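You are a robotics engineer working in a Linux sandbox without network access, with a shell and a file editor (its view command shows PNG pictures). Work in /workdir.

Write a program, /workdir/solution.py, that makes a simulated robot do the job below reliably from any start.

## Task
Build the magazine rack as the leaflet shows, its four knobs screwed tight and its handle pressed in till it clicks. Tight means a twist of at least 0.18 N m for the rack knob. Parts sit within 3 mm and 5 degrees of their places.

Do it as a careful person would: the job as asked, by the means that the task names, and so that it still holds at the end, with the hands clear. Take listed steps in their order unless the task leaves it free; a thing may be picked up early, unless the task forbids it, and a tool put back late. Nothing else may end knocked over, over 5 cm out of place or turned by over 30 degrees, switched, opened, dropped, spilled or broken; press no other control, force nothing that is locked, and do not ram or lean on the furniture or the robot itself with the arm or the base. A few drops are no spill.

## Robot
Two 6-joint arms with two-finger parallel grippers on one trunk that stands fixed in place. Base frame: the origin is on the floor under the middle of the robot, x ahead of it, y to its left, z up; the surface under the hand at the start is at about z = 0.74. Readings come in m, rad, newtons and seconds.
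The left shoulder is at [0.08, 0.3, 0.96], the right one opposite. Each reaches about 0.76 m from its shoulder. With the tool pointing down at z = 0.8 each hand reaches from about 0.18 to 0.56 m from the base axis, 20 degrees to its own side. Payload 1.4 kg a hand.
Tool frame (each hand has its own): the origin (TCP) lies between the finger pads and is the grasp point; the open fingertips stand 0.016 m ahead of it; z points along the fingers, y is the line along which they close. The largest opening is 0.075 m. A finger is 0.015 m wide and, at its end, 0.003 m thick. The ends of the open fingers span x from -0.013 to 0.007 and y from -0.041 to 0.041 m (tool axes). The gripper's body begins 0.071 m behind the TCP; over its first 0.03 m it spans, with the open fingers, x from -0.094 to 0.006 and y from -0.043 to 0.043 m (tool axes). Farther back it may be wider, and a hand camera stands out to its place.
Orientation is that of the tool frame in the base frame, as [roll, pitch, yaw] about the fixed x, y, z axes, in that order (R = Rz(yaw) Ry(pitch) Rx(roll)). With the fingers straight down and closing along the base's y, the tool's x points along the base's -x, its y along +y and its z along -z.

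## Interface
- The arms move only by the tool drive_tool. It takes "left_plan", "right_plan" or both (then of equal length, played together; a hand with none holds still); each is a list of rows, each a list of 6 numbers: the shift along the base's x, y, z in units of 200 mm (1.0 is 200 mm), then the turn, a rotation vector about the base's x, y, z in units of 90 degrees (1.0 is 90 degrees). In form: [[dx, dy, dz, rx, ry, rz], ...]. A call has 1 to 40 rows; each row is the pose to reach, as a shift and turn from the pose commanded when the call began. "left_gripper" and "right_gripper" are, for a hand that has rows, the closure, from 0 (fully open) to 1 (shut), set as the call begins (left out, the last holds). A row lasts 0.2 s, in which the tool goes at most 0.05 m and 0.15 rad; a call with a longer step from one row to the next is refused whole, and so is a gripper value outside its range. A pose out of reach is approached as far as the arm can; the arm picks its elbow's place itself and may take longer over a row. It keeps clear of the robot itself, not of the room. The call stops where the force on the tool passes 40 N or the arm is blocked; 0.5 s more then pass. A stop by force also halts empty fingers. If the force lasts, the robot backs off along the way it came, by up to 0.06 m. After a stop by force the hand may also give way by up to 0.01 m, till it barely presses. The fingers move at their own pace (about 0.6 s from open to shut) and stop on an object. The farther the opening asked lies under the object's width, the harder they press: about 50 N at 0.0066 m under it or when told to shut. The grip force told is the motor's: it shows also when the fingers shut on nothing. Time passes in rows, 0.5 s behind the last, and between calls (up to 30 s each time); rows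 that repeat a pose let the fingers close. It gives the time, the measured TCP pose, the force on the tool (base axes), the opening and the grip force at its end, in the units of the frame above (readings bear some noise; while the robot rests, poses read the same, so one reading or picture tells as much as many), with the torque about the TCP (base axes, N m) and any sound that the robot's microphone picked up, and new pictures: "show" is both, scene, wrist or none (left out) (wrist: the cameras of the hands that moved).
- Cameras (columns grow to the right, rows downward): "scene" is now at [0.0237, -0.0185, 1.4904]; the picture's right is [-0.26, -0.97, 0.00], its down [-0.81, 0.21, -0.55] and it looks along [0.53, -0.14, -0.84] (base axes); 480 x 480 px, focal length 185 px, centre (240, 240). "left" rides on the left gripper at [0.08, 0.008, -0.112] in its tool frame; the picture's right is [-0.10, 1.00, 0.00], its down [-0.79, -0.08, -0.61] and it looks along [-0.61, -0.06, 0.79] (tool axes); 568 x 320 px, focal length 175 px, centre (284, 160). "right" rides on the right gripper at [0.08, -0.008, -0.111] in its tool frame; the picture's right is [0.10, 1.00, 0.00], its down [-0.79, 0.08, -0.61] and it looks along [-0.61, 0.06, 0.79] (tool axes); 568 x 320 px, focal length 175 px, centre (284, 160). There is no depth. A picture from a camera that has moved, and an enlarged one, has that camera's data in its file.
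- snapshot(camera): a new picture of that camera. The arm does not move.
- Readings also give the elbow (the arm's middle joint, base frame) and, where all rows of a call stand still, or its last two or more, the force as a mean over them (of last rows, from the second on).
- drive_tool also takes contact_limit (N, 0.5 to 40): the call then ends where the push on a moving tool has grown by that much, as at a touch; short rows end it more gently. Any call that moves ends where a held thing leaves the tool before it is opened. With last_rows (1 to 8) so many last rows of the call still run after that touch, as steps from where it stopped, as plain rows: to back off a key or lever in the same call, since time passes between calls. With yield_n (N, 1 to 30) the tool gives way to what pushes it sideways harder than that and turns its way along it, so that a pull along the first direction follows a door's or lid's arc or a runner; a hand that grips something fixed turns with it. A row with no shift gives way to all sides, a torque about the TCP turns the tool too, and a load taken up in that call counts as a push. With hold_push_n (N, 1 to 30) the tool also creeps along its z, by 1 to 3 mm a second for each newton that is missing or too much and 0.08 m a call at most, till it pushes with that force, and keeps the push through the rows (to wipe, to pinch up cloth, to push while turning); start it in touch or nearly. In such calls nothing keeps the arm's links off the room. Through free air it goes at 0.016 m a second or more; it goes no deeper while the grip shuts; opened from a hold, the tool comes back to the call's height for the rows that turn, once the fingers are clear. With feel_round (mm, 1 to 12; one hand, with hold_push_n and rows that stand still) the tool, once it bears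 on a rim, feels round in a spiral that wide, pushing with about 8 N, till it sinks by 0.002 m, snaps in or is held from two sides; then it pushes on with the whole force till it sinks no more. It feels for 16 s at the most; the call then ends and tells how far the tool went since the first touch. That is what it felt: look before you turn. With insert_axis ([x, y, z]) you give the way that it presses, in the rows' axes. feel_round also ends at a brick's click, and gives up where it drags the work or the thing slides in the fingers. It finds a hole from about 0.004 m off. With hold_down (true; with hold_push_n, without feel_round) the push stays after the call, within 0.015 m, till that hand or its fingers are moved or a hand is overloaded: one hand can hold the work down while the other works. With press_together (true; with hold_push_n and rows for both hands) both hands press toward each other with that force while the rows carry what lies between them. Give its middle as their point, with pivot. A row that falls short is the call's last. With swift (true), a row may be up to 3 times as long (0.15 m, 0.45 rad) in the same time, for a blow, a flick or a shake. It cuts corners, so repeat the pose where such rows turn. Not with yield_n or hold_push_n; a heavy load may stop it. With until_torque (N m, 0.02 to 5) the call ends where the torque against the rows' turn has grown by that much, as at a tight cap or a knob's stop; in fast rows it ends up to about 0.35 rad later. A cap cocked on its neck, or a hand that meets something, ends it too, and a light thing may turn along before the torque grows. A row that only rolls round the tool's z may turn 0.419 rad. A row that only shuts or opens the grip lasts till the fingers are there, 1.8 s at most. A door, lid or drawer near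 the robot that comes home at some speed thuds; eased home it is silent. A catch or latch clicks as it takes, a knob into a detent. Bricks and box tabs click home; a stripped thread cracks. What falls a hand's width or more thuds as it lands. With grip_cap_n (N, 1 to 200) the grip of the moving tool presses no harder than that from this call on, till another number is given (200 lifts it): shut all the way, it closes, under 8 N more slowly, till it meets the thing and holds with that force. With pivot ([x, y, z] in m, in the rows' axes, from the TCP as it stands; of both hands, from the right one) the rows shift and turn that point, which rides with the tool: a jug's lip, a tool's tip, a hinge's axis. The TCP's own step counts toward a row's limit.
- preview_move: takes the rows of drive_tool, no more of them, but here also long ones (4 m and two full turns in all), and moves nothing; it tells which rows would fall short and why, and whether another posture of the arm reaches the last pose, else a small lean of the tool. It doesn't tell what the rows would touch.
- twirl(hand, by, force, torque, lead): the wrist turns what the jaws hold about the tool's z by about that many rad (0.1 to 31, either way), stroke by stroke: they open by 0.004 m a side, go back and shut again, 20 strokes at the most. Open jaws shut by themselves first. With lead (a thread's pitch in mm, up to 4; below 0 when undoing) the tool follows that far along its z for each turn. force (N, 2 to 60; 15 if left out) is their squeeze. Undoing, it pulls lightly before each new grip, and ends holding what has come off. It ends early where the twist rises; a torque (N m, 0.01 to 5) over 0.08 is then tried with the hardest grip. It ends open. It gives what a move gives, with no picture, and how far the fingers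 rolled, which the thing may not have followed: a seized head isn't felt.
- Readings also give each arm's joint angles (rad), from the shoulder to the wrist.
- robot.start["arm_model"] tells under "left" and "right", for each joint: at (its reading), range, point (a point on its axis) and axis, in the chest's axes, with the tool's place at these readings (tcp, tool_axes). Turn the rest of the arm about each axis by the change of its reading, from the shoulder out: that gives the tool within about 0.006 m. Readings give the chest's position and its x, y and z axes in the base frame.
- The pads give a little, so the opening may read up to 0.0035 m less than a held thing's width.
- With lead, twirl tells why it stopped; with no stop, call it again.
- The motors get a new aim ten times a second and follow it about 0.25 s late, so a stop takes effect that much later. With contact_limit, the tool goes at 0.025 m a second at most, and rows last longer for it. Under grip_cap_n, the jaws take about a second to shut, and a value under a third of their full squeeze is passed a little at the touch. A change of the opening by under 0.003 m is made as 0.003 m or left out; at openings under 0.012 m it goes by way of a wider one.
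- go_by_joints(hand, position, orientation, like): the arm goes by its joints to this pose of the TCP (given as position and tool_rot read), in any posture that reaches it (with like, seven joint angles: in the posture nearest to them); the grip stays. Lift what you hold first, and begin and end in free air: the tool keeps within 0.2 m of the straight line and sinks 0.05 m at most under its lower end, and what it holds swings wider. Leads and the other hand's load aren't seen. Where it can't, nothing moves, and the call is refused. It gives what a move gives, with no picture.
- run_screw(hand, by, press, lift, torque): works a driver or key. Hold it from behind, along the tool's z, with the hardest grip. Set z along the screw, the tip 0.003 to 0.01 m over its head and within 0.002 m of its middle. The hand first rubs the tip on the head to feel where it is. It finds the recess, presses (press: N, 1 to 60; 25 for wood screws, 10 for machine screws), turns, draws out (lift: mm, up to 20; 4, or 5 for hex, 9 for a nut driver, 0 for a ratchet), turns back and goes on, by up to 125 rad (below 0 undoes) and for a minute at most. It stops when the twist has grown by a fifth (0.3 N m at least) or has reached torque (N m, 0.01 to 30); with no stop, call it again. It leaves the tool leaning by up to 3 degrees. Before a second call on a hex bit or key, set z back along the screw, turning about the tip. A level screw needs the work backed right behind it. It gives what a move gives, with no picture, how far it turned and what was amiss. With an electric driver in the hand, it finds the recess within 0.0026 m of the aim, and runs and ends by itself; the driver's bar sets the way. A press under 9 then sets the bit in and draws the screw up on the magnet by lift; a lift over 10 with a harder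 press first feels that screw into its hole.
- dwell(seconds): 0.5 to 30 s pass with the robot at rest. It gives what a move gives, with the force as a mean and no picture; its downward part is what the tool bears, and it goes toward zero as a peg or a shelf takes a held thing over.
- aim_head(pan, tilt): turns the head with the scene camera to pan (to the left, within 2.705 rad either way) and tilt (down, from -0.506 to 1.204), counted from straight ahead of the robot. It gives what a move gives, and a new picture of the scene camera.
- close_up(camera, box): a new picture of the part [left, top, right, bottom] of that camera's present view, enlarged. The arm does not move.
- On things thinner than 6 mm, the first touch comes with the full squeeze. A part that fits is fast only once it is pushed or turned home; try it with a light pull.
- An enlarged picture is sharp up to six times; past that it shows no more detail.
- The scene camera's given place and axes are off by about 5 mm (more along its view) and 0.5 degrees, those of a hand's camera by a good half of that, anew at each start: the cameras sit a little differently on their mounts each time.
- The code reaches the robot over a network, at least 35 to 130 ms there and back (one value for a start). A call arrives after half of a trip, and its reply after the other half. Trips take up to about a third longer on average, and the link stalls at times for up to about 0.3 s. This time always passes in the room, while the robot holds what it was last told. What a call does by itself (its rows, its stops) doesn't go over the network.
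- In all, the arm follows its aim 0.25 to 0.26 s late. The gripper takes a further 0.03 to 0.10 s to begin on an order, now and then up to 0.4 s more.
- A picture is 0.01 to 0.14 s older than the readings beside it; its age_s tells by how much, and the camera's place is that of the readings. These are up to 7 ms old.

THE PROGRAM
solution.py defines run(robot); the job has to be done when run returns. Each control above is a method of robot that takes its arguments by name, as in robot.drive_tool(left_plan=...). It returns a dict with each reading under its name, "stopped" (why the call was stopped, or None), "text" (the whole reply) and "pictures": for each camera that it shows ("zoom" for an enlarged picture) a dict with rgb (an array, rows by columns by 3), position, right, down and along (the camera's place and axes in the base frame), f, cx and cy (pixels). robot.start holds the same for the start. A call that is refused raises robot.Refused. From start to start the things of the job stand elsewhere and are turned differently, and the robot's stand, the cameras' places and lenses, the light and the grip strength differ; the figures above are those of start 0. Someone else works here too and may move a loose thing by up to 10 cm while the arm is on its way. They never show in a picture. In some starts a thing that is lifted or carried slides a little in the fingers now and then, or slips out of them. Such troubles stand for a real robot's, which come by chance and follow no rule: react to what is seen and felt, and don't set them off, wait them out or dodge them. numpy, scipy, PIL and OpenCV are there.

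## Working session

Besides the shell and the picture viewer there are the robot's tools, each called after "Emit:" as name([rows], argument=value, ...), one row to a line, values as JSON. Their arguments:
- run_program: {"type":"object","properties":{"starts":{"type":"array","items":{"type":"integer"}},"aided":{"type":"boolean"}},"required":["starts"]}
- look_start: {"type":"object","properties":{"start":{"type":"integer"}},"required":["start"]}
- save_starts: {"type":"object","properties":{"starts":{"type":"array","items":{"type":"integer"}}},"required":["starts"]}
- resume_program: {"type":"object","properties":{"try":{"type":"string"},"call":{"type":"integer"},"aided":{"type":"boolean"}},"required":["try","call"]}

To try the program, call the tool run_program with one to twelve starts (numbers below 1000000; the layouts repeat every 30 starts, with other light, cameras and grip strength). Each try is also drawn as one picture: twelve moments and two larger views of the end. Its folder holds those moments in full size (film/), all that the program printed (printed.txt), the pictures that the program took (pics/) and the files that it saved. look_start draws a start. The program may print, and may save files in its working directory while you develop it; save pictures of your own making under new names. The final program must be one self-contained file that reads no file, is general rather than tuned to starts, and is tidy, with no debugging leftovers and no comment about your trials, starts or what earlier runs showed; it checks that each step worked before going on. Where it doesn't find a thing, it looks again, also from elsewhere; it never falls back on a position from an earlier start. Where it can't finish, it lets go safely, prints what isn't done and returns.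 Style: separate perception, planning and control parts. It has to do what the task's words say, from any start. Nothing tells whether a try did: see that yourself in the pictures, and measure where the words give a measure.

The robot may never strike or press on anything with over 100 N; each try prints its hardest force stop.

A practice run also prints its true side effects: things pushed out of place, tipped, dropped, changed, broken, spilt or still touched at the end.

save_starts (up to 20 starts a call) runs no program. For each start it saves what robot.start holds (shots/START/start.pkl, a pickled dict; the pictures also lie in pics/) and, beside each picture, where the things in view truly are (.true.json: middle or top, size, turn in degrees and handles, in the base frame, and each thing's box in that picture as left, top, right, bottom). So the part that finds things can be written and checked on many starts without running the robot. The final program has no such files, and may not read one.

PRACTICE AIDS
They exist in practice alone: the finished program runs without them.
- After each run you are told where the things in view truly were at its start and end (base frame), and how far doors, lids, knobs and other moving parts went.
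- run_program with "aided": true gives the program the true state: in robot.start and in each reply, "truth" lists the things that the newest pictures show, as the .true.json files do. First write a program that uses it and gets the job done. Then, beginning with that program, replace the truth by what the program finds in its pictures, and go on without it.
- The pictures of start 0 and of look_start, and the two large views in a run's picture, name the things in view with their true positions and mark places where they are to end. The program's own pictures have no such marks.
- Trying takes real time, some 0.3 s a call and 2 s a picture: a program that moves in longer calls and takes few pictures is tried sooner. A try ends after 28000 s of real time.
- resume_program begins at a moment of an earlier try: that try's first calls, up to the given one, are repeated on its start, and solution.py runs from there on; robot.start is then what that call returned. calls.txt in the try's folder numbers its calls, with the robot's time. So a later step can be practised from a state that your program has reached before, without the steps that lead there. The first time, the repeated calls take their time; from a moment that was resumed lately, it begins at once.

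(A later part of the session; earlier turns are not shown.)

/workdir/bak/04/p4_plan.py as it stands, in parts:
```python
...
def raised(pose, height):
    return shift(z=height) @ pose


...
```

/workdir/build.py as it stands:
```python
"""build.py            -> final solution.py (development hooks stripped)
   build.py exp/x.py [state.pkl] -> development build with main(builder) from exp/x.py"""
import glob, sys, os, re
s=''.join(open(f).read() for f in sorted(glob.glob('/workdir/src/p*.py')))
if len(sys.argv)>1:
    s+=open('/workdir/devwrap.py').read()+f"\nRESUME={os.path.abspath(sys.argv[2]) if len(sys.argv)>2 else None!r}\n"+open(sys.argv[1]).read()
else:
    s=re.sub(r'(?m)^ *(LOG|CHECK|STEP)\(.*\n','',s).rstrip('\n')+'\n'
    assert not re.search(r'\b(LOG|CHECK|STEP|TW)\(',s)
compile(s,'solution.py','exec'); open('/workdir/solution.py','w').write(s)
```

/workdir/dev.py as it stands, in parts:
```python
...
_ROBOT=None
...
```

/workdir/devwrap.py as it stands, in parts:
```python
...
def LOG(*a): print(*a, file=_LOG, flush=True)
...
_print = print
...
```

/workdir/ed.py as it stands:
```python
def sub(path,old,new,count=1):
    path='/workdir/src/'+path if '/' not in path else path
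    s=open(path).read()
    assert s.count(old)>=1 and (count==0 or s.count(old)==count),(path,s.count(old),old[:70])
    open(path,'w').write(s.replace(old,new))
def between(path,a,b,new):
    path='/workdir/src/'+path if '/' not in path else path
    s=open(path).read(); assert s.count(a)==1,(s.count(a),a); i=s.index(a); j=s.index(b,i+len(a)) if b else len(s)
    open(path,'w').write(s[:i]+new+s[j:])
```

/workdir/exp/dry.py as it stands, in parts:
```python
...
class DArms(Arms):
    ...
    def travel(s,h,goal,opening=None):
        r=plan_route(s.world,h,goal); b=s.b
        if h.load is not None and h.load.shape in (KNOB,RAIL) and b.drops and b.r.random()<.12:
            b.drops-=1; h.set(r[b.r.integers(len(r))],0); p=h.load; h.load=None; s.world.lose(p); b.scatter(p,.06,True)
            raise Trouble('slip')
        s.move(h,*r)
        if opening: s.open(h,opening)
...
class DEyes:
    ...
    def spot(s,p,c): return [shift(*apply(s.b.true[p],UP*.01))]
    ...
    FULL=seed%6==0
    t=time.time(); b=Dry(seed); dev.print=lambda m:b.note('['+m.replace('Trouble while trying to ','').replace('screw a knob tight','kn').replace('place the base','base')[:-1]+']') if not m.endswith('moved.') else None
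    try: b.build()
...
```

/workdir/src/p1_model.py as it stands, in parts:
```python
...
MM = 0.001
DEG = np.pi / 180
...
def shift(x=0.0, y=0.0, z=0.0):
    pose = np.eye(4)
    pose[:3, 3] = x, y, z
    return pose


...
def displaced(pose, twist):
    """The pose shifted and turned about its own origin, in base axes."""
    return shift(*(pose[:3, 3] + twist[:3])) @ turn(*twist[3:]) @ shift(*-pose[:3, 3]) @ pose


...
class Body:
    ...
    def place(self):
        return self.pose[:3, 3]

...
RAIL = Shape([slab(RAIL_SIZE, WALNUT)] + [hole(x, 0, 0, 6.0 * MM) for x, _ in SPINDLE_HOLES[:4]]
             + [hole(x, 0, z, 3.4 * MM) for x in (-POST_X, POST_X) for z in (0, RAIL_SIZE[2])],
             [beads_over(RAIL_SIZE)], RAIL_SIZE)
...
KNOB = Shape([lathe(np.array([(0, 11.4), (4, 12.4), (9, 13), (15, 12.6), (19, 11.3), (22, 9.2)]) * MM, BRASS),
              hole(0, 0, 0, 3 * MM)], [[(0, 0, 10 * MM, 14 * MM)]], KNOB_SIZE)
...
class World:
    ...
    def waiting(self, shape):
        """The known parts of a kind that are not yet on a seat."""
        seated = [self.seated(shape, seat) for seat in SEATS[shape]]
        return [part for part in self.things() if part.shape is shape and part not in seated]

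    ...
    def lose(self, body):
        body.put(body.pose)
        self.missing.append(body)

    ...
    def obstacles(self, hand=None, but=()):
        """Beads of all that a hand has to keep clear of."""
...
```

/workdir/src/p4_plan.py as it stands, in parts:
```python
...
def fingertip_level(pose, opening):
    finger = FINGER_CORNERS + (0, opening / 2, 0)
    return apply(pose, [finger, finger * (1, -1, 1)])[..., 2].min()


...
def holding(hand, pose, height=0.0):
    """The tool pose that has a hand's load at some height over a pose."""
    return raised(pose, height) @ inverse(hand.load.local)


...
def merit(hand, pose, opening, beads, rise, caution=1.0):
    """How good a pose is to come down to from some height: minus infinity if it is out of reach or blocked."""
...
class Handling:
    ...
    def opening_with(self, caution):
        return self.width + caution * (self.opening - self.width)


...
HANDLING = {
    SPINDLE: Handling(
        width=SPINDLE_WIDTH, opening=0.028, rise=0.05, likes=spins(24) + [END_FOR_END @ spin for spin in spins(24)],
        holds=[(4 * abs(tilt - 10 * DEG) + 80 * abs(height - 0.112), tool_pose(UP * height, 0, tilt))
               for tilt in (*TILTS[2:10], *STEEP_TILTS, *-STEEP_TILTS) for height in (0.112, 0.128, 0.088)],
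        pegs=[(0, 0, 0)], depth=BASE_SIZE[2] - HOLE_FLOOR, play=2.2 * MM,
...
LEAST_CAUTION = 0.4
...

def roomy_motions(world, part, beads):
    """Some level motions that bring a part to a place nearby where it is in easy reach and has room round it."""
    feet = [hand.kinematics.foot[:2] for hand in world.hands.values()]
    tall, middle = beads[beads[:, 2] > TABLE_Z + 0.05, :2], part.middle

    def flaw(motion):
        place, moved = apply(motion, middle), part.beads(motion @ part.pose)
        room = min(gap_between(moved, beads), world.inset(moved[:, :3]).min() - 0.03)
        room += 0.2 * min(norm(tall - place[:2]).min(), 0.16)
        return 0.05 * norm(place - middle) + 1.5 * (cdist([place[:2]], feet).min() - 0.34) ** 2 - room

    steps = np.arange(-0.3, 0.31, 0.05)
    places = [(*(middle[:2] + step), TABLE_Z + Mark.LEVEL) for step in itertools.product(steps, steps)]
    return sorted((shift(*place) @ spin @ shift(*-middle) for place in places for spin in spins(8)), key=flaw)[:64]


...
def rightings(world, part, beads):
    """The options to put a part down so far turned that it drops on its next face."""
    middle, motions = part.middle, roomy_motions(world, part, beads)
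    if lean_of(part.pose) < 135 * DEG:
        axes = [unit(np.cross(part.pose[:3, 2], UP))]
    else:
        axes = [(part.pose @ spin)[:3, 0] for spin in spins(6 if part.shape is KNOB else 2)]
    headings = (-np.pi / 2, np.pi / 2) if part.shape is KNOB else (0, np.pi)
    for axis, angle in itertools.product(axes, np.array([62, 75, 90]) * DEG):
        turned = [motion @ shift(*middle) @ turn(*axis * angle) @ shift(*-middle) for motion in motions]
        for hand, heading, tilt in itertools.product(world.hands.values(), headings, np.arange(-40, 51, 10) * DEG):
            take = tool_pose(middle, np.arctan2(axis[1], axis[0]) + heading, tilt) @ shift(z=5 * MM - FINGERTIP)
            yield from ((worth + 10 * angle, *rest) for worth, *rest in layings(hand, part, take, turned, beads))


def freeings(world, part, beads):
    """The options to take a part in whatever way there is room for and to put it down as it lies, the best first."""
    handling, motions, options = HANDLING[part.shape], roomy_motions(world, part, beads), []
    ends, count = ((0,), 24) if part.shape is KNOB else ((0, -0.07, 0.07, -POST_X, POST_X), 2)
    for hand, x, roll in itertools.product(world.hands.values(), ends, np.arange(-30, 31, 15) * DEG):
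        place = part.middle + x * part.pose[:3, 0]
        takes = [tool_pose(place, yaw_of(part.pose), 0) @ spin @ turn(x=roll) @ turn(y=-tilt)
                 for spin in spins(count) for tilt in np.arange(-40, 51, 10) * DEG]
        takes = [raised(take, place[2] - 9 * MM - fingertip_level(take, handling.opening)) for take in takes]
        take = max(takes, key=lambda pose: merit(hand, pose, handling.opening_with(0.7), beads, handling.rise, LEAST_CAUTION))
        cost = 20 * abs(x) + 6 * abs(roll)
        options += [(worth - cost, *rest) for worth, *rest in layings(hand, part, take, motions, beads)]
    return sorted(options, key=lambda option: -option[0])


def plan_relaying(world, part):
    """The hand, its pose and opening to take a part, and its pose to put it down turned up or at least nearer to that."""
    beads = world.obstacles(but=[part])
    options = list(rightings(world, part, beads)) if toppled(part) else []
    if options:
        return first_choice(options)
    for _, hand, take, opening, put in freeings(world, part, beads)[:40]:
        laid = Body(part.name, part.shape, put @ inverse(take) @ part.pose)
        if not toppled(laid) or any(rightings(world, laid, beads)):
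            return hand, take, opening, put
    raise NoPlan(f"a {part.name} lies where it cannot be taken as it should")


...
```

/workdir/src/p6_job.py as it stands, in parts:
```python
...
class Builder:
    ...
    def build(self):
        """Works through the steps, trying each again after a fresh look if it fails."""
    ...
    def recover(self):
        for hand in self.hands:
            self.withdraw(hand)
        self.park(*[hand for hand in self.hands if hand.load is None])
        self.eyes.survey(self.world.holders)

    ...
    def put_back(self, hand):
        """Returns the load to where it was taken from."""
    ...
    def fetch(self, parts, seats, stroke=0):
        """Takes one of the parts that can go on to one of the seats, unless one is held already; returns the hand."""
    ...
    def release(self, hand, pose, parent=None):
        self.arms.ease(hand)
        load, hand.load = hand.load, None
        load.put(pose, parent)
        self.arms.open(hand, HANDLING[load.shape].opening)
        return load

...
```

```bash
cd /workdir; cat > /tmp/e.py <<'EOF'
import sys; sys.path.insert(0,'/workdir')
from ed import *
sub('p4_plan.py','''def roomy_motions(world, part, beads):
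    """Some level motions that bring a part to a place nearby where it is in easy reach and has room round it."""''','''def roomy_motions(world, part, beads, reach):
    """Some level motions that bring a part to places with room round them, at about some reach from an arm."""''')
sub('p4_plan.py','.min() - 0.34) ** 2','.min() - reach) ** 2')
sub('p4_plan.py',"""    middle, motions = part.middle, roomy_motions(world, part, beads)
""","""    middle = part.middle
    motions = [motion for reach in (0.34, 0.55) for motion in roomy_motions(world, part, beads, reach)]
""")
sub('p4_plan.py',"roomy_motions(world, part, beads), []","roomy_motions(world, part, beads, 0.34), []")
sub('p4_plan.py',"key=flaw)[:64]","key=flaw)[:48]")
EOF
./py /tmp/e.py;  (./py exp/dry.py = 46 35 > /tmp/d3.txt 2>&1 & ./py exp/dry.py = 63 62 > /tmp/d5.txt 2>&1; wait); tail -1 /tmp/d4.txt; cat /tmp/d3.txt /tmp/d5.txt | cut -c1-300
```

```text
61 105s  rail[ 555 -203]@0 rail[ 547 -229]@0 rail[497  -2]@0 [set a rail: slip] rail[ 589 -246]@0 ^0
46 144s  rail[ 407 -164]@90 [set a rail: slip] ^90 ^0 rail[ 602 -207]@0 ^0
35 67s  knob[665 -98]@0 rail[ 511 -139]@90 [set a rail: slip] ^0
63 95s  rail[ 540 -317]@90 [set a rail: slip] ^0 rail[ 664 -296]@0 ^0
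62 85s  knob[367 534]@0 rail[ 494 -257]@180 [set a rail: slip] ^90 ^0 knob[413 501]@0
```

```bash
cd /workdir; awk 'length>120 && !/LOG/ {print FILENAME": "FNR}' src/*.py; cat > /tmp/e.py <<'EOF'
import sys; sys.path.insert(0,'/workdir')
from ed import *
sub('p4_plan.py','''    """The hand, its pose and opening to take a part, and its pose to put it down turned up or at least nearer to that."""''','''    """The hand, its pose and opening to take a part, and its pose to put it down turned up or with room for that."""''')
sub('p4_plan.py',"""        takes = [raised(take, place[2] - 9 * MM - fingertip_level(take, handling.opening)) for take in takes]
        take = max(takes, key=lambda pose: merit(hand, pose, handling.opening_with(0.7), beads, handling.rise, LEAST_CAUTION))
""","""        takes = [raised(take, place[2] - 9 * MM - fingertip_level(take, opening)) for take in takes]
        take = max(takes, key=lambda pose: merit(hand, pose, opening, beads, rise, LEAST_CAUTION))
""")
sub('p4_plan.py',"""    handling, motions, options = HANDLING[part.shape], roomy_motions(world, part, beads, 0.34), []
""","""    opening, rise = HANDLING[part.shape].opening_with(0.7), HANDLING[part.shape].rise
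    motions, options = roomy_motions(world, part, beads, 0.34), []
""")
EOF
./py /tmp/e.py
cat > exp/inj.py <<'EOF'
def drop(b,p,spot,tip=0):
    w=b.world; LOG('== inject',p.name,spot[:3,3]*1000); _print('inject',p.name,_ROBOT.n)
    hand=b.fetch([p],[raised(spot,.17)]); beads=w.obstacles(hand)
    for z in np.arange(.005,.2,.01):
        G=[displaced(g,np.r_[0,0,0,g[:3,1]*t*DEG]) for g in [holding(hand,spot@l,z) for l in HANDLING[p.shape].likes] for t in ({tip,-tip} if tip else (0,-15,15))]
        m,g=max(((merit(hand,g,.042,beads,.04),g) for g in G),key=lambda o:o[0])
        if m>-np.inf: break
    if m==-np.inf: b.put_back(hand); return
    LOG('== height',z); b.arms.travel(hand,g); b.release(hand,p.pose); w.lose(p); b.recover()
COUNT={}
def until(b,name):
    w=b.world; COUNT[name]=n=COUNT.get(name,0)+1; B=w.base.pose; v=int(w.tray.place[0]*1e5)%2
    try:
        if name=='set a rail' and n==1 and v: drop(b,w.waiting(RAIL)[0],B@shift(-.03,-.125))
        k=w.waiting(KNOB)
        if name=='screw a knob tight' and n==1: drop(b,min(k,key=lambda k:k.place[1]),B@shift(-.12,-.103),0 if v else 40)
        if name=='screw a knob tight' and n==2: drop(b,max(k,key=lambda k:k.place[1]),B@shift(.178,-.03),55)
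    except Trouble as t: LOG('!! inject',t); b.recover()
    return name=='screw a knob tight' and n==4
def main(b):
    global UNTIL
    UNTIL=until
    Builder.run_down=lambda s,h,k,st: None
    Builder.tighten=lambda s,h,k,st: None
    b.build()
EOF
./py build.py exp/inj.py; nohup sh -c './py exp/dry.py 70 110 > /tmp/d1.txt 2>&1' >/dev/null 2>&1 &
```

```text
src/p4_plan.py: 443
src/p4_plan.py: 450
```

Emit:
run_program(starts=[120,122,125,127,130,134], aided=true)

```text
start 120: the program ran to its end; ended at 1157 s after 834 calls; force stops 6, the hardest at 43 N; side effects: none; picture: runs/030_start120/film.png
truly, at the start (base frame, m): magazine rack base middle [0.455, -0.1, 0.823], turned -90.0 degrees; spindle middle [0.506, 0.286, 0.817], turned -128.0 degrees; spindle middle [0.476, 0.248, 0.817], turned -128.0 degrees; spindle middle [0.447, 0.211, 0.817], turned -128.0 degrees; spindle middle [0.417, 0.173, 0.817], turned -128.0 degrees; spindle middle [0.553, 0.249, 0.817], turned -128.0 degrees; spindle middle [0.523, 0.211, 0.817], turned -128.0 degrees; spindle middle [0.494, 0.173, 0.817], turned -128.0 degrees; spindle middle [0.464, 0.136, 0.817], turned -128.0 degrees; rack rail middle [0.422, -0.305, 0.75], turned 1.0 degrees; rack rail middle [0.471, -0.379, 0.75], turned 0.0 degrees; rack knob middle [0.304, 0.178, 0.751], turned 12.0 degrees; rack knob middle [0.298, 0.074, 0.751], turned 49.0 degrees; rack knob middle [0.309, -0.1, 0.751], turned 73.0 degrees; rack knob middle [0.619, -0.15, 0.751], turned -166.0 degrees; rack handle middle [0.509, -0.458, 0.861], turned -8.0 degrees
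truly, at the end (base frame, m): magazine rack base middle [0.339, -0.051, 0.823], turned -90.0 degrees; spindle middle [0.281, -0.132, 0.818], turned 135.0 degrees; spindle middle [0.281, -0.078, 0.818], turned -165.0 degrees; spindle middle [0.398, 0.029, 0.818], turned -121.0 degrees; spindle middle [0.397, -0.079, 0.818], turned -105.0 degrees; spindle middle [0.282, -0.024, 0.818], turned -60.0 degrees; spindle middle [0.398, -0.025, 0.818], turned -60.0 degrees; spindle middle [0.397, -0.133, 0.818], turned 134.0 degrees; rack rail middle [0.397, -0.052, 0.887], turned 90.0 degrees; rack rail middle [0.282, -0.052, 0.887], turned 90.0 degrees; rack knob middle [0.281, -0.186, 0.914], turned -48.0 degrees; rack knob middle [0.398, 0.083, 0.914], turned -32.0 degrees; rack knob middle [0.43, -0.168, 0.751], turned -1.0 degrees; rack knob middle [0.397, -0.187, 0.914], turned -166.0 degrees; rack handle middle [0.509, -0.458, 0.861], turned -8.0 degrees; handle holder middle [0.509, -0.458, 0.763], turned -8.0 degrees
inject rail 417
inject knob 529
inject knob 604
#767 Trouble while trying to screw a knob tight: the right hand was stopped: stopped in row 3 (right hand): the force on the tool passed its limit at 41 N (the readings are from after the stop); the commanded pose is now the measured one.
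#779 Trouble while trying to screw a knob tight: the right hand was stopped: stopped in row 3 (right hand): the force on the tool passed its limit at 41 N (the readings are from after the stop); the commanded pose is now the measured one.
#791 Trouble while trying to screw a knob tight: the right hand was stopped: stopped in row 3 (right hand): the force on the tool passed its limit at 42 N (the readings are from after the stop); the commanded pose is now the measured one.
#806 Trouble while trying to screw a knob tight: the right hand was stopped: stopped in row 3 (right hand): the force on the tool passed its limit at 42 N (the readings are from after the stop); the commanded pose is now the measured one.
#819 Trouble while trying to screw a knob tight: the right hand was stopped: stopped in row 3 (right hand): the force on the tool passed its limit at 42 N (the readings are from after the stop); the commanded pose is now the measured one.
#831 Trouble while trying to screw a knob tight: the right hand was stopped: stopped in row 3 (right hand): the force on the tool passed its limit at 43 N (the readings are from after the stop); the commanded pose is now the measured one.
#834 Not done: screw a knob tight
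#834 Not done: press in the handle
#834 Not done: check the rack

start 122: the program ran to its end; ended at 1480 s after 1702 calls; force stops 0; side effects: none; picture: runs/030_start122/film.png
truly, at the start (base frame, m): magazine rack base middle [0.569, 0.012, 0.823], turned -84.0 degrees; spindle middle [0.455, 0.385, 0.817], turned -122.0 degrees; spindle middle [0.429, 0.345, 0.817], turned -122.0 degrees; spindle middle [0.403, 0.304, 0.817], turned -122.0 degrees; spindle middle [0.378, 0.264, 0.817], turned -122.0 degrees; spindle middle [0.505, 0.353, 0.817], turned -122.0 degrees; spindle middle [0.48, 0.313, 0.817], turned -122.0 degrees; spindle middle [0.454, 0.272, 0.817], turned -122.0 degrees; spindle middle [0.428, 0.232, 0.817], turned -122.0 degrees; rack rail middle [0.459, -0.191, 0.75], turned -2.0 degrees; rack rail middle [0.468, -0.271, 0.75], turned -2.0 degrees; rack knob middle [0.422, -0.098, 0.751], turned 84.0 degrees; rack knob middle [0.395, -0.032, 0.751], turned 111.0 degrees; rack knob middle [0.336, 0.058, 0.751], turned -169.0 degrees; rack knob middle [0.369, -0.098, 0.751], turned -89.0 degrees; rack handle middle [0.486, -0.381, 0.861], turned 21.0 degrees
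truly, at the end (base frame, m): magazine rack base middle [0.341, 0.014, 0.823], turned -90.0 degrees; spindle middle [0.283, -0.067, 0.818], turned 135.0 degrees; spindle middle [0.283, -0.013, 0.818], turned -165.0 degrees; spindle middle [0.399, 0.095, 0.818], turned -120.0 degrees; spindle middle [0.399, -0.013, 0.818], turned -45.0 degrees; spindle middle [0.283, 0.041, 0.818], turned -165.0 degrees; spindle middle [0.284, 0.095, 0.818], turned 150.0 degrees; spindle middle [0.399, 0.04, 0.818], turned -60.0 degrees; spindle middle [0.399, -0.067, 0.818], turned 180.0 degrees; rack rail middle [0.399, 0.014, 0.887], turned 90.0 degrees; rack rail middle [0.284, 0.014, 0.887], turned 90.0 degrees; rack knob middle [0.376, 0.418, 0.751], turned -122.0 degrees; rack knob middle [0.345, 0.478, 0.751], turned -130.0 degrees; rack knob middle [0.399, -0.121, 0.914], turned 63.0 degrees; rack knob middle [0.448, -0.216, 0.754], turned -75.0 degrees; rack handle middle [0.486, -0.381, 0.861], turned 21.0 degrees
#40 Trouble while trying to place the base: the knob slipped out of the fingers.
#128 Trouble while trying to place the base: the knob slipped out of the fingers.
#177 Trouble while trying to place the base: the knob slipped out of the fingers.
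#572 Trouble while trying to screw a knob tight: the knob slipped out of the fingers.
inject knob 625
#924 Trouble while trying to screw a knob tight: the knob does not go in.
#1072 Trouble while trying to screw a knob tight: the knob does not go in.
#1199 Trouble while trying to screw a knob tight: the knob does not go in.
#1340 Trouble while trying to screw a knob tight: the knob does not go in.
#1522 Trouble while trying to screw a knob tight: the knob does not go in.
#1686 Trouble while trying to screw a knob tight: the knob does not go in.
#1702 Not done: screw a knob tight (3 times)
#1702 Not done: press in the handle
#1702 Not done: check the rack

start 125: the program ran to its end; ended at 739 s after 597 calls; force stops 0; side effects: none; picture: runs/030_start125/film.png
truly, at the start (base frame, m): magazine rack base middle [0.539, 0.0, 0.823], turned 79.0 degrees; spindle middle [0.491, 0.414, 0.817], turned -121.0 degrees; spindle middle [0.467, 0.373, 0.817], turned -121.0 degrees; spindle middle [0.442, 0.332, 0.817], turned -121.0 degrees; spindle middle [0.417, 0.291, 0.817], turned -121.0 degrees; spindle middle [0.543, 0.383, 0.817], turned -121.0 degrees; spindle middle [0.518, 0.342, 0.817], turned -121.0 degrees; spindle middle [0.493, 0.301, 0.817], turned -121.0 degrees; spindle middle [0.468, 0.26, 0.817], turned -121.0 degrees; rack rail middle [0.502, -0.211, 0.75], turned -1.0 degrees; rack rail middle [0.409, -0.28, 0.75], turned 6.0 degrees; rack knob middle [0.37, 0.161, 0.751], turned -122.0 degrees; rack knob middle [0.278, -0.129, 0.751], turned -123.0 degrees; rack knob middle [0.319, 0.165, 0.751], turned -98.0 degrees; rack knob middle [0.389, -0.151, 0.751], turned 66.0 degrees; rack handle middle [0.576, -0.382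, 0.861], turned -10.0 degrees
truly, at the end (base frame, m): magazine rack base middle [0.329, -0.007, 0.823], turned 90.0 degrees; spindle middle [0.271, -0.088, 0.818], turned 119.0 degrees; spindle middle [0.271, -0.034, 0.818], turned -165.0 degrees; spindle middle [0.388, 0.073, 0.818], turned -120.0 degrees; spindle middle [0.387, -0.035, 0.818], turned -45.0 degrees; spindle middle [0.272, 0.074, 0.818], turned 135.0 degrees; spindle middle [0.271, 0.02, 0.818], turned -60.0 degrees; spindle middle [0.387, 0.019, 0.818], turned -60.0 degrees; spindle middle [0.387, -0.089, 0.818], turned 180.0 degrees; rack rail middle [0.387, -0.009, 0.887], turned 90.0 degrees; rack rail middle [0.271, -0.008, 0.887], turned 90.0 degrees; rack knob middle [0.382, 0.217, 0.751], turned -122.0 degrees; rack knob middle [0.421, -0.041, 0.753], turned -31.0 degrees; rack knob middle [0.367, 0.365, 0.751], turned -8.0 degrees; rack knob middle [0.386, -0.143, 0.914], turned -55.0 degrees; rack handle middle [0.576, -0.382, 0.861], turned -10.0 degrees
inject knob 556
#593 Trouble while trying to turn a knob up: a knob lies where it cannot be taken as it should.
#595 Trouble while trying to turn a knob up: a knob lies where it cannot be taken as it should.
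#597 Trouble while trying to turn a knob up: a knob lies where it cannot be taken as it should.
#597 Not done: screw a knob tight (3 times)
#597 Not done: press in the handle
#597 Not done: check the rack

start 127: the program ran to its end; ended at 1303 s after 1061 calls; force stops 6, the hardest at 45 N; side effects: none; picture: runs/030_start127/film.png
truly, at the start (base frame, m): magazine rack base middle [0.495, -0.099, 0.823], turned -103.0 degrees; spindle middle [0.405, 0.272, 0.817], turned -59.0 degrees; spindle middle [0.43, 0.231, 0.817], turned -59.0 degrees; spindle middle [0.454, 0.189, 0.817], turned -59.0 degrees; spindle middle [0.479, 0.148, 0.817], turned -59.0 degrees; spindle middle [0.457, 0.303, 0.817], turned -59.0 degrees; spindle middle [0.481, 0.261, 0.817], turned -59.0 degrees; spindle middle [0.506, 0.22, 0.817], turned -59.0 degrees; spindle middle [0.53, 0.179, 0.817], turned -59.0 degrees; rack rail middle [0.55, -0.333, 0.75], turned 1.0 degrees; rack rail middle [0.428, -0.385, 0.75], turned -2.0 degrees; rack knob middle [0.33, 0.076, 0.751], turned -119.0 degrees; rack knob middle [0.297, 0.176, 0.751], turned 47.0 degrees; rack knob middle [0.284, -0.021, 0.751], turned 93.0 degrees; rack knob middle [0.342, -0.023, 0.751], turned -79.0 degrees; rack handle middle [0.534, -0.458, 0.861], turned -5.0 degrees
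truly, at the end (base frame, m): magazine rack base middle [0.331, -0.012, 0.823], turned -92.0 degrees; spindle middle [0.271, -0.091, 0.818], turned -151.0 degrees; spindle middle [0.39, 0.013, 0.818], turned -47.0 degrees; spindle middle [0.388, -0.041, 0.818], turned -47.0 degrees; spindle middle [0.387, -0.094, 0.818], turned -107.0 degrees; spindle middle [0.274, 0.017, 0.818], turned -47.0 degrees; spindle middle [0.272, -0.037, 0.818], turned -47.0 degrees; spindle middle [0.392, 0.068, 0.818], turned -122.0 degrees; rack rail middle [0.389, -0.013, 0.887], turned 88.0 degrees; rack rail middle [0.274, -0.009, 0.887], turned 88.0 degrees; rack knob middle [0.269, -0.145, 0.914], turned -166.0 degrees; rack knob middle [0.394, 0.122, 0.914], turned 58.0 degrees; rack knob middle [0.419, -0.125, 0.751], turned 37.0 degrees; rack knob middle [0.385, -0.148, 0.914], turned 178.0 degrees; rack handle middle [0.534, -0.458, 0.861], turned -5.0 degrees; handle holder middle [0.534, -0.458, 0.763], turned -5.0 degrees
inject rail 438
#517 Trouble while trying to screw a knob tight: the knob slipped out of the fingers.
inject knob 576
#788 Trouble while trying to screw a knob tight: the knob does not go in.
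inject knob 830
#994 Trouble while trying to screw a knob tight: the right hand was stopped: stopped in row 3 (right hand): the force on the tool passed its limit at 42 N (the readings are from after the stop); the commanded pose is now the measured one.
#1008 Trouble while trying to screw a knob tight: the right hand was stopped: stopped in row 3 (right hand): the force on the tool passed its limit at 41 N (the readings are from after the stop); the commanded pose is now the measured one.
#1020 Trouble while trying to screw a knob tight: the right hand was stopped: stopped in row 3 (right hand): the force on the tool passed its limit at 42 N (the readings are from after the stop); the commanded pose is now the measured one.
#1033 Trouble while trying to screw a knob tight: the right hand was stopped: stopped in row 3 (right hand): the force on the tool passed its limit at 44 N (the readings are from after the stop); the commanded pose is now the measured one.
#1046 Trouble while trying to screw a knob tight: the right hand was stopped: stopped in row 3 (right hand): the force on the tool passed its limit at 43 N (the readings are from after the stop); the commanded pose is now the measured one.
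#1059 Trouble while trying to screw a knob tight: the right hand was stopped: stopped in row 3 (right hand): the force on the tool passed its limit at 45 N (the readings are from after the stop); the commanded pose is now the measured one.
#1061 Not done: screw a knob tight
#1061 Not done: press in the handle
#1061 Not done: check the rack

start 130: the program ran to its end; ended at 1585 s after 1516 calls; force stops 6, the hardest at 48 N; side effects: none; picture: runs/030_start130/film.png
truly, at the start (base frame, m): magazine rack base middle [0.466, 0.05, 0.823], turned -88.0 degrees; spindle middle [0.478, 0.448, 0.817], turned -115.0 degrees; spindle middle [0.458, 0.404, 0.817], turned -115.0 degrees; spindle middle [0.437, 0.361, 0.817], turned -115.0 degrees; spindle middle [0.417, 0.317, 0.817], turned -115.0 degrees; spindle middle [0.492, 0.335, 0.817], turned -115.0 degrees; spindle middle [0.471, 0.292, 0.817], turned -115.0 degrees; rack rail middle [0.474, -0.183, 0.75], turned -180.0 degrees; rack rail middle [0.435, -0.245, 0.75], turned -1.0 degrees; rack knob middle [0.317, 0.346, 0.751], turned -153.0 degrees; rack knob middle [0.328, 0.167, 0.751], turned -83.0 degrees; rack knob middle [0.275, -0.165, 0.751], turned 156.0 degrees; rack knob middle [0.306, 0.084, 0.751], turned 140.0 degrees; rack handle middle [0.546, -0.35, 0.861], turned -16.0 degrees; spindle holder middle [0.475, 0.37, 0.756], turned -115.0 degrees; handle holder middle [0.546, -0.35, 0.763], turned -16.0 degrees
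truly, at the end (base frame, m): magazine rack base middle [0.324, 0.017, 0.823], turned -91.0 degrees; spindle middle [0.265, -0.063, 0.818], turned 120.0 degrees; spindle middle [0.266, -0.009, 0.818], turned -165.0 degrees; spindle middle [0.384, 0.098, 0.818], turned -120.0 degrees; spindle middle [0.382, -0.011, 0.818], turned -45.0 degrees; spindle middle [0.267, 0.045, 0.818], turned -105.0 degrees; spindle middle [0.383, 0.044, 0.818], turned -60.0 degrees; spindle middle [0.381, -0.064, 0.818], turned -90.0 degrees; rack rail middle [0.383, 0.017, 0.887], turned -91.0 degrees; rack rail middle [0.267, 0.019, 0.887], turned 89.0 degrees; rack knob middle [0.264, -0.117, 0.914], turned 28.0 degrees; rack knob middle [0.368, 0.19, 0.751], turned -133.0 degrees; rack knob middle [0.38, -0.118, 0.914], turned 81.0 degrees; rack knob middle [0.414, -0.094, 0.751], turned 47.0 degrees; rack handle middle [0.546, -0.35, 0.861], turned -16.0 degrees; spindle holder middle [0.475, 0.37, 0.756], turned -115.0 degrees
inject rail 432
inject knob 541
inject knob 626
#674 Trouble while trying to screw a knob tight: the fingers missed the knob.
#703 Trouble while trying to screw a knob tight: the fingers missed the knob.
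#763 Trouble while trying to screw a knob tight: the knob does not lie in the fingers as it should.
#807 Trouble while trying to screw a knob tight: the knob does not lie in the fingers as it should.
#1061 Trouble while trying to screw a knob tight: the knob does not go in.
#1158 Trouble while trying to screw a knob tight: the knob does not lie in the fingers as it should.
#1373 Trouble while trying to screw a knob tight: the knob does not go in.
#1437 Trouble while trying to screw a knob tight: the right hand was stopped: stopped in row 2 (right hand): the force on the tool passed its limit at 48 N (the readings are from after the stop); the commanded pose is now the measured one.
#1452 Trouble while trying to screw a knob tight: the right hand was stopped: stopped in row 3 (right hand): the force on the tool passed its limit at 47 N (the readings are from after the stop); the commanded pose is now the measured one.
#1466 Trouble while trying to screw a knob tight: the right hand was stopped: stopped in row 2 (right hand): the force on the tool passed its limit at 43 N (the readings are from after the stop); the commanded pose is now the measured one.
#1481 Trouble while trying to screw a knob tight: the right hand was stopped: stopped in row 2 (right hand): the force on the tool passed its limit at 46 N (the readings are from after the stop); the commanded pose is now the measured one.
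#1497 Trouble while trying to screw a knob tight: the right hand was stopped: stopped in row 3 (right hand): the force on the tool passed its limit at 47 N (the readings are from after the stop); the commanded pose is now the measured one.
#1513 Trouble while trying to screw a knob tight: the right hand was stopped: stopped in row 2 (right hand): the force on the tool passed its limit at 44 N (the readings are from after the stop); the commanded pose is now the measured one.
#1516 Not done: screw a knob tight
#1516 Not done: press in the handle
#1516 Not done: check the rack

start 134: the program ran to its end; ended at 767 s after 667 calls; force stops 0; side effects: rack knob on the floor; picture: runs/030_start134/film.png
truly, at the start (base frame, m): magazine rack base middle [0.525, -0.063, 0.823], turned -94.0 degrees; spindle middle [0.46, 0.359, 0.817], turned -96.0 degrees; spindle middle [0.455, 0.311, 0.817], turned -96.0 degrees; spindle middle [0.45, 0.263, 0.817], turned -96.0 degrees; spindle middle [0.445, 0.215, 0.817], turned -96.0 degrees; spindle middle [0.52, 0.352, 0.817], turned -96.0 degrees; spindle middle [0.515, 0.304, 0.817], turned -96.0 degrees; spindle middle [0.509, 0.257, 0.817], turned -96.0 degrees; spindle middle [0.504, 0.209, 0.817], turned -96.0 degrees; rack rail middle [0.466, -0.278, 0.75], turned -2.0 degrees; rack rail middle [0.495, -0.327, 0.75], turned 0.0 degrees; rack knob middle [0.578, 0.133, 0.751], turned -122.0 degrees; rack knob middle [0.38, -0.156, 0.751], turned 93.0 degrees; rack knob middle [0.396, -0.1, 0.751], turned -98.0 degrees; rack knob middle [0.333, -0.211, 0.751], turned 47.0 degrees; rack handle middle [0.507, -0.457, 0.861], turned 34.0 degrees
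truly, at the end (base frame, m): magazine rack base middle [0.363, -0.012, 0.823], turned -92.0 degrees; spindle middle [0.305, -0.037, 0.818], turned -107.0 degrees; spindle middle [0.303, -0.091, 0.818], turned -106.0 degrees; spindle middle [0.422, 0.013, 0.818], turned -47.0 degrees; spindle middle [0.419, -0.095, 0.818], turned -166.0 degrees; spindle middle [0.308, 0.071, 0.818], turned 163.0 degrees; spindle middle [0.306, 0.017, 0.818], turned -61.0 degrees; spindle middle [0.423, 0.067, 0.818], turned -122.0 degrees; spindle middle [0.42, -0.041, 0.818], turned -61.0 degrees; rack rail middle [0.421, -0.014, 0.887], turned 88.0 degrees; rack rail middle [0.305, -0.01, 0.887], turned 88.0 degrees; rack knob middle [0.578, 0.133, 0.751], turned -122.0 degrees; rack knob middle [0.456, -0.045, 0.754], turned 3.0 degrees; rack knob middle [0.417, -0.149, 0.914], turned -29.0 degrees; rack handle middle [0.507, -0.457, 0.861], turned 34.0 degrees; handle holder middle [0.507, -0.457, 0.763], turned 34.0 degrees
#70 Trouble while trying to place the base: the left hand's camera does not show what it should.
inject knob 627
#662 Trouble while trying to turn a knob up: a knob lies where it cannot be taken as it should.
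#665 Trouble while trying to turn a knob up: a knob lies where it cannot be taken as it should.
#667 Trouble while trying to turn a knob up: a knob lies where it cannot be taken as it should.
#667 Not done: screw a knob tight (3 times)
#667 Not done: press in the handle
#667 Not done: check the rack
```

```bash
cd /workdir; ls; ls runs | tail -30; wc -l src/*.py; cat /tmp/d1.txt | tail -50; cat lg.sh sm.sh; cat exp/inj.py
```

```text
bak
build.py
crop.py
dev.py
devwrap.py
ds.sh
ed.py
exp
kin.py
lay.py
layouts.py
lg.sh
mont.py
pic.py
pics
py
runs
shots
sm.sh
solution.py
src
st
start0
v.py
026_start128
026_start135
026_start44
026_start90
026_start94
027_start105
027_start36
027_start47
027_start94
028_start105
028_start47
028_start77
029_start105
029_start121
029_start128
029_start129
029_start131
029_start133
029_start136
029_start138
029_start139
029_start47
029_start63
029_start94
030_start120
030_start122
030_start125
030_start127
030_start130
030_start134
   506 src/p1_model.py
   314 src/p2_fit.py
   406 src/p3_map.py
   544 src/p4_plan.py
   142 src/p5_control.py
   473 src/p6_job.py
  2385 total
70 72s  knob[ 380 -422]@0 knob[ 364 -318]@90 [base: slip] ^0 knob[ 372 -467]@0 knob[307 314]@0
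71 58s 
72 168s  knob[451 287]@0 rail[ 589 -360]@0 knob[ 318 -325]@0 knob[340 182]@0 [kn: slip]
73 135s  knob[452 -37]@90 [base: slip] ^0 rail[ 473 -192]@0 knob[ 481 -521]@0 knob[ 403 -488]@0
74 47s  knob[392 399]@0 [base: slip] rail[ 526 -235]@0 rail[ 600 -258]@0 knob[395 336]@0
75 49s  rail[ 556 -217]@0 knob[ 344 -187]@90 [kn: slip] ^0
76 41s  knob[391 167]@0
77 61s  knob[ 326 -547]@0 knob[ 482 -130]@90 [kn: slip] ^90 ^0
78 55s  knob[ 371 -192]@0 [kn: slip]
79 76s  knob[430 484]@0 knob[ 354 -205]@90 [base: slip] ^0 knob[395 111]@0 knob[ 455 -257]@0
80 71s  knob[299 145]@0 [base: slip] knob[ 371 -574]@0
81 85s  knob[411 261]@0 knob[ 373 -242]@0 knob[ 468 -196]@90 [kn: slip] ^90 ^0 knob[ 506 -286]@0
82 59s  knob[ 373 -539]@0 [base: slip]
83 68s  knob[ 335 -457]@0 knob[507  97]@0
84 80s 
85 76s  knob[435 100]@0 knob[357 207]@0 knob[ 371 -351]@0 knob[ 304 -194]@0 [kn: slip]
86 72s  knob[ 292 -447]@0
87 79s  knob[ 398 -501]@0 rail[ 553 -323]@0 knob[ 477 -173]@180 [kn: slip] ^90 ^90 ^0
88 49s  knob[399 282]@0 knob[478 441]@0
89 64s  knob[308 247]@0 knob[ 413 -532]@0 knob[ 386 -513]@0
90 83s  knob[ 493 -150]@0 [kn: slip] knob[379 532]@0
91 58s  knob[ 307 -195]@0 [kn: slip]
92 67s  knob[339 -13]@0 knob[ 312 -230]@90 [kn: slip] ^90 ^0
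93 83s  knob[609 -85]@0 knob[640  -1]@0 knob[ 330 -192]@90 [kn: slip] ^90 ^0
94 49s  knob[ 376 -360]@0
95 58s  knob[ 451 -215]@0 [kn: slip]
96 78s  knob[357 199]@0 [base: slip] rail[ 446 -306]@0 rail[ 607 -364]@0
97 90s  knob[ 327 -486]@180 [base: slip] ^90 ^90 ^0 rail[ 563 -228]@0
98 79s  knob[384 150]@90 [base: slip] ^90 ^0 knob[410 465]@0 knob[483 443]@0
99 54s  knob[541 249]@0 knob[319 235]@0 [kn: slip]
100 84s  knob[310 261]@0 knob[ 599 -170]@0 knob[ 387 -236]@0 knob[ 285 -243]@90 [kn: slip] ^90 ^0
101 67s  knob[ 366 -510]@0 knob[486  87]@0 [kn: slip] ^0
102 95s  knob[428 187]@0 [base: slip] knob[ 382 -555]@0 rail[ 646 -345]@0 rail[ 622 -258]@0
103 95s  rail[ 501 -290]@0 rail[ 445 -207]@90 [set a rail: slip] ^90 ^0 ^0 rail[ 466 -245]@0 knob[483 118]@0 ^0
104 46s  knob[ 483 -435]@0 rail[557  46]@90 [set a rail: slip] [turn a rail up: a rail lies where it cannot be taken as it should] [turn a rail up: a rail lies where it cannot be taken as it should] [turn a rail up: a rail lies where it cannot be taken as it should] !!GAVE UP
105 46s  knob[ 365 -175]@0 [base: slip]
106 59s  rail[ 451 -172]@0 rail[ 437 -234]@0 knob[ 435 -104]@0 [kn: slip]
107 72s  knob[363 229]@0 rail[ 531 -353]@90 [set a rail: slip] ^0 knob[ 332 -321]@0
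108 87s  knob[359 193]@0 [base: slip] knob[ 413 -405]@0 rail[ 450 -278]@0 knob[378 359]@0
109 64s  knob[480 -56]@0 [kn: slip]
#!/bin/bash
# lg.sh RUN from to [width]
awk -v a="#$2 " -v b="$3" 'BEGIN{a=substr(a,2)+0} /^#[0-9]+ /{n=substr($1,2)+0} /^ *fits\//{split($1,x,"/");n=x[2]+0} n>=a&&n<=b' /workdir/runs/$1/log.txt | sed 's/  */ /g; s/\[ /[/g; s/ \]/]/g; s/\.\([] ]\)/\1/g; s/-0\([] ]\)/0\1/g'"; s/'//g" | cut -c1-${4:-200}
#!/bin/bash
# brief summary of runs
for r in "$@"; do echo -n "${r#*start}: "
grep -E "offsets|checkpoint|peak|heard|!!|REFUSED|out of reach|Error" /workdir/runs/$r/log.txt | sed -E 's/ *offsets.*/./; s/== checkpoint (\w+) (a |the |on a |in the )?(\w).* call ([0-9]+).*/\3\4/; s/^s[0-9]+$/s/; s/^(#[0-9]+).*heard: ([^|]*).*/<\1 \2>/; s/^(#[0-9]+).*out of reach.*/<reach>/; s/ *peak 0/p/; s/^!!.*/!/' | tr '\n' ' ' | sed -E 's/\. /./g; s/s /s/g; s/^v4 p[0-9]+ //'; echo; done
def drop(b,p,spot,tip=0):
    w=b.world; LOG('== inject',p.name,spot[:3,3]*1000); _print('inject',p.name,_ROBOT.n)
    hand=b.fetch([p],[raised(spot,.17)]); beads=w.obstacles(hand)
    for z in np.arange(.005,.2,.01):
        G=[displaced(g,np.r_[0,0,0,g[:3,1]*t*DEG]) for g in [holding(hand,spot@l,z) for l in HANDLING[p.shape].likes] for t in ({tip,-tip} if tip else (0,-15,15))]
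        m,g=max(((merit(hand,g,.042,beads,.04),g) for g in G),key=lambda o:o[0])
        if m>-np.inf: break
    if m==-np.inf: b.put_back(hand); return
    LOG('== height',z); b.arms.travel(hand,g); b.release(hand,p.pose); w.lose(p); b.recover()
COUNT={}
def until(b,name):
    w=b.world; COUNT[name]=n=COUNT.get(name,0)+1; B=w.base.pose; v=int(w.tray.place[0]*1e5)%2
    try:
        if name=='set a rail' and n==1 and v: drop(b,w.waiting(RAIL)[0],B@shift(-.03,-.125))
        k=w.waiting(KNOB)
        if name=='screw a knob tight' and n==1: drop(b,min(k,key=lambda k:k.place[1]),B@shift(-.12,-.103),0 if v else 40)
        if name=='screw a knob tight' and n==2: drop(b,max(k,key=lambda k:k.place[1]),B@shift(.178,-.03),55)
    except Trouble as t: LOG('!! inject',t); b.recover()
    return name=='screw a knob tight' and n==4
def main(b):
    global UNTIL
    UNTIL=until
    Builder.run_down=lambda s,h,k,st: None
    Builder.tighten=lambda s,h,k,st: None
    b.build()
```

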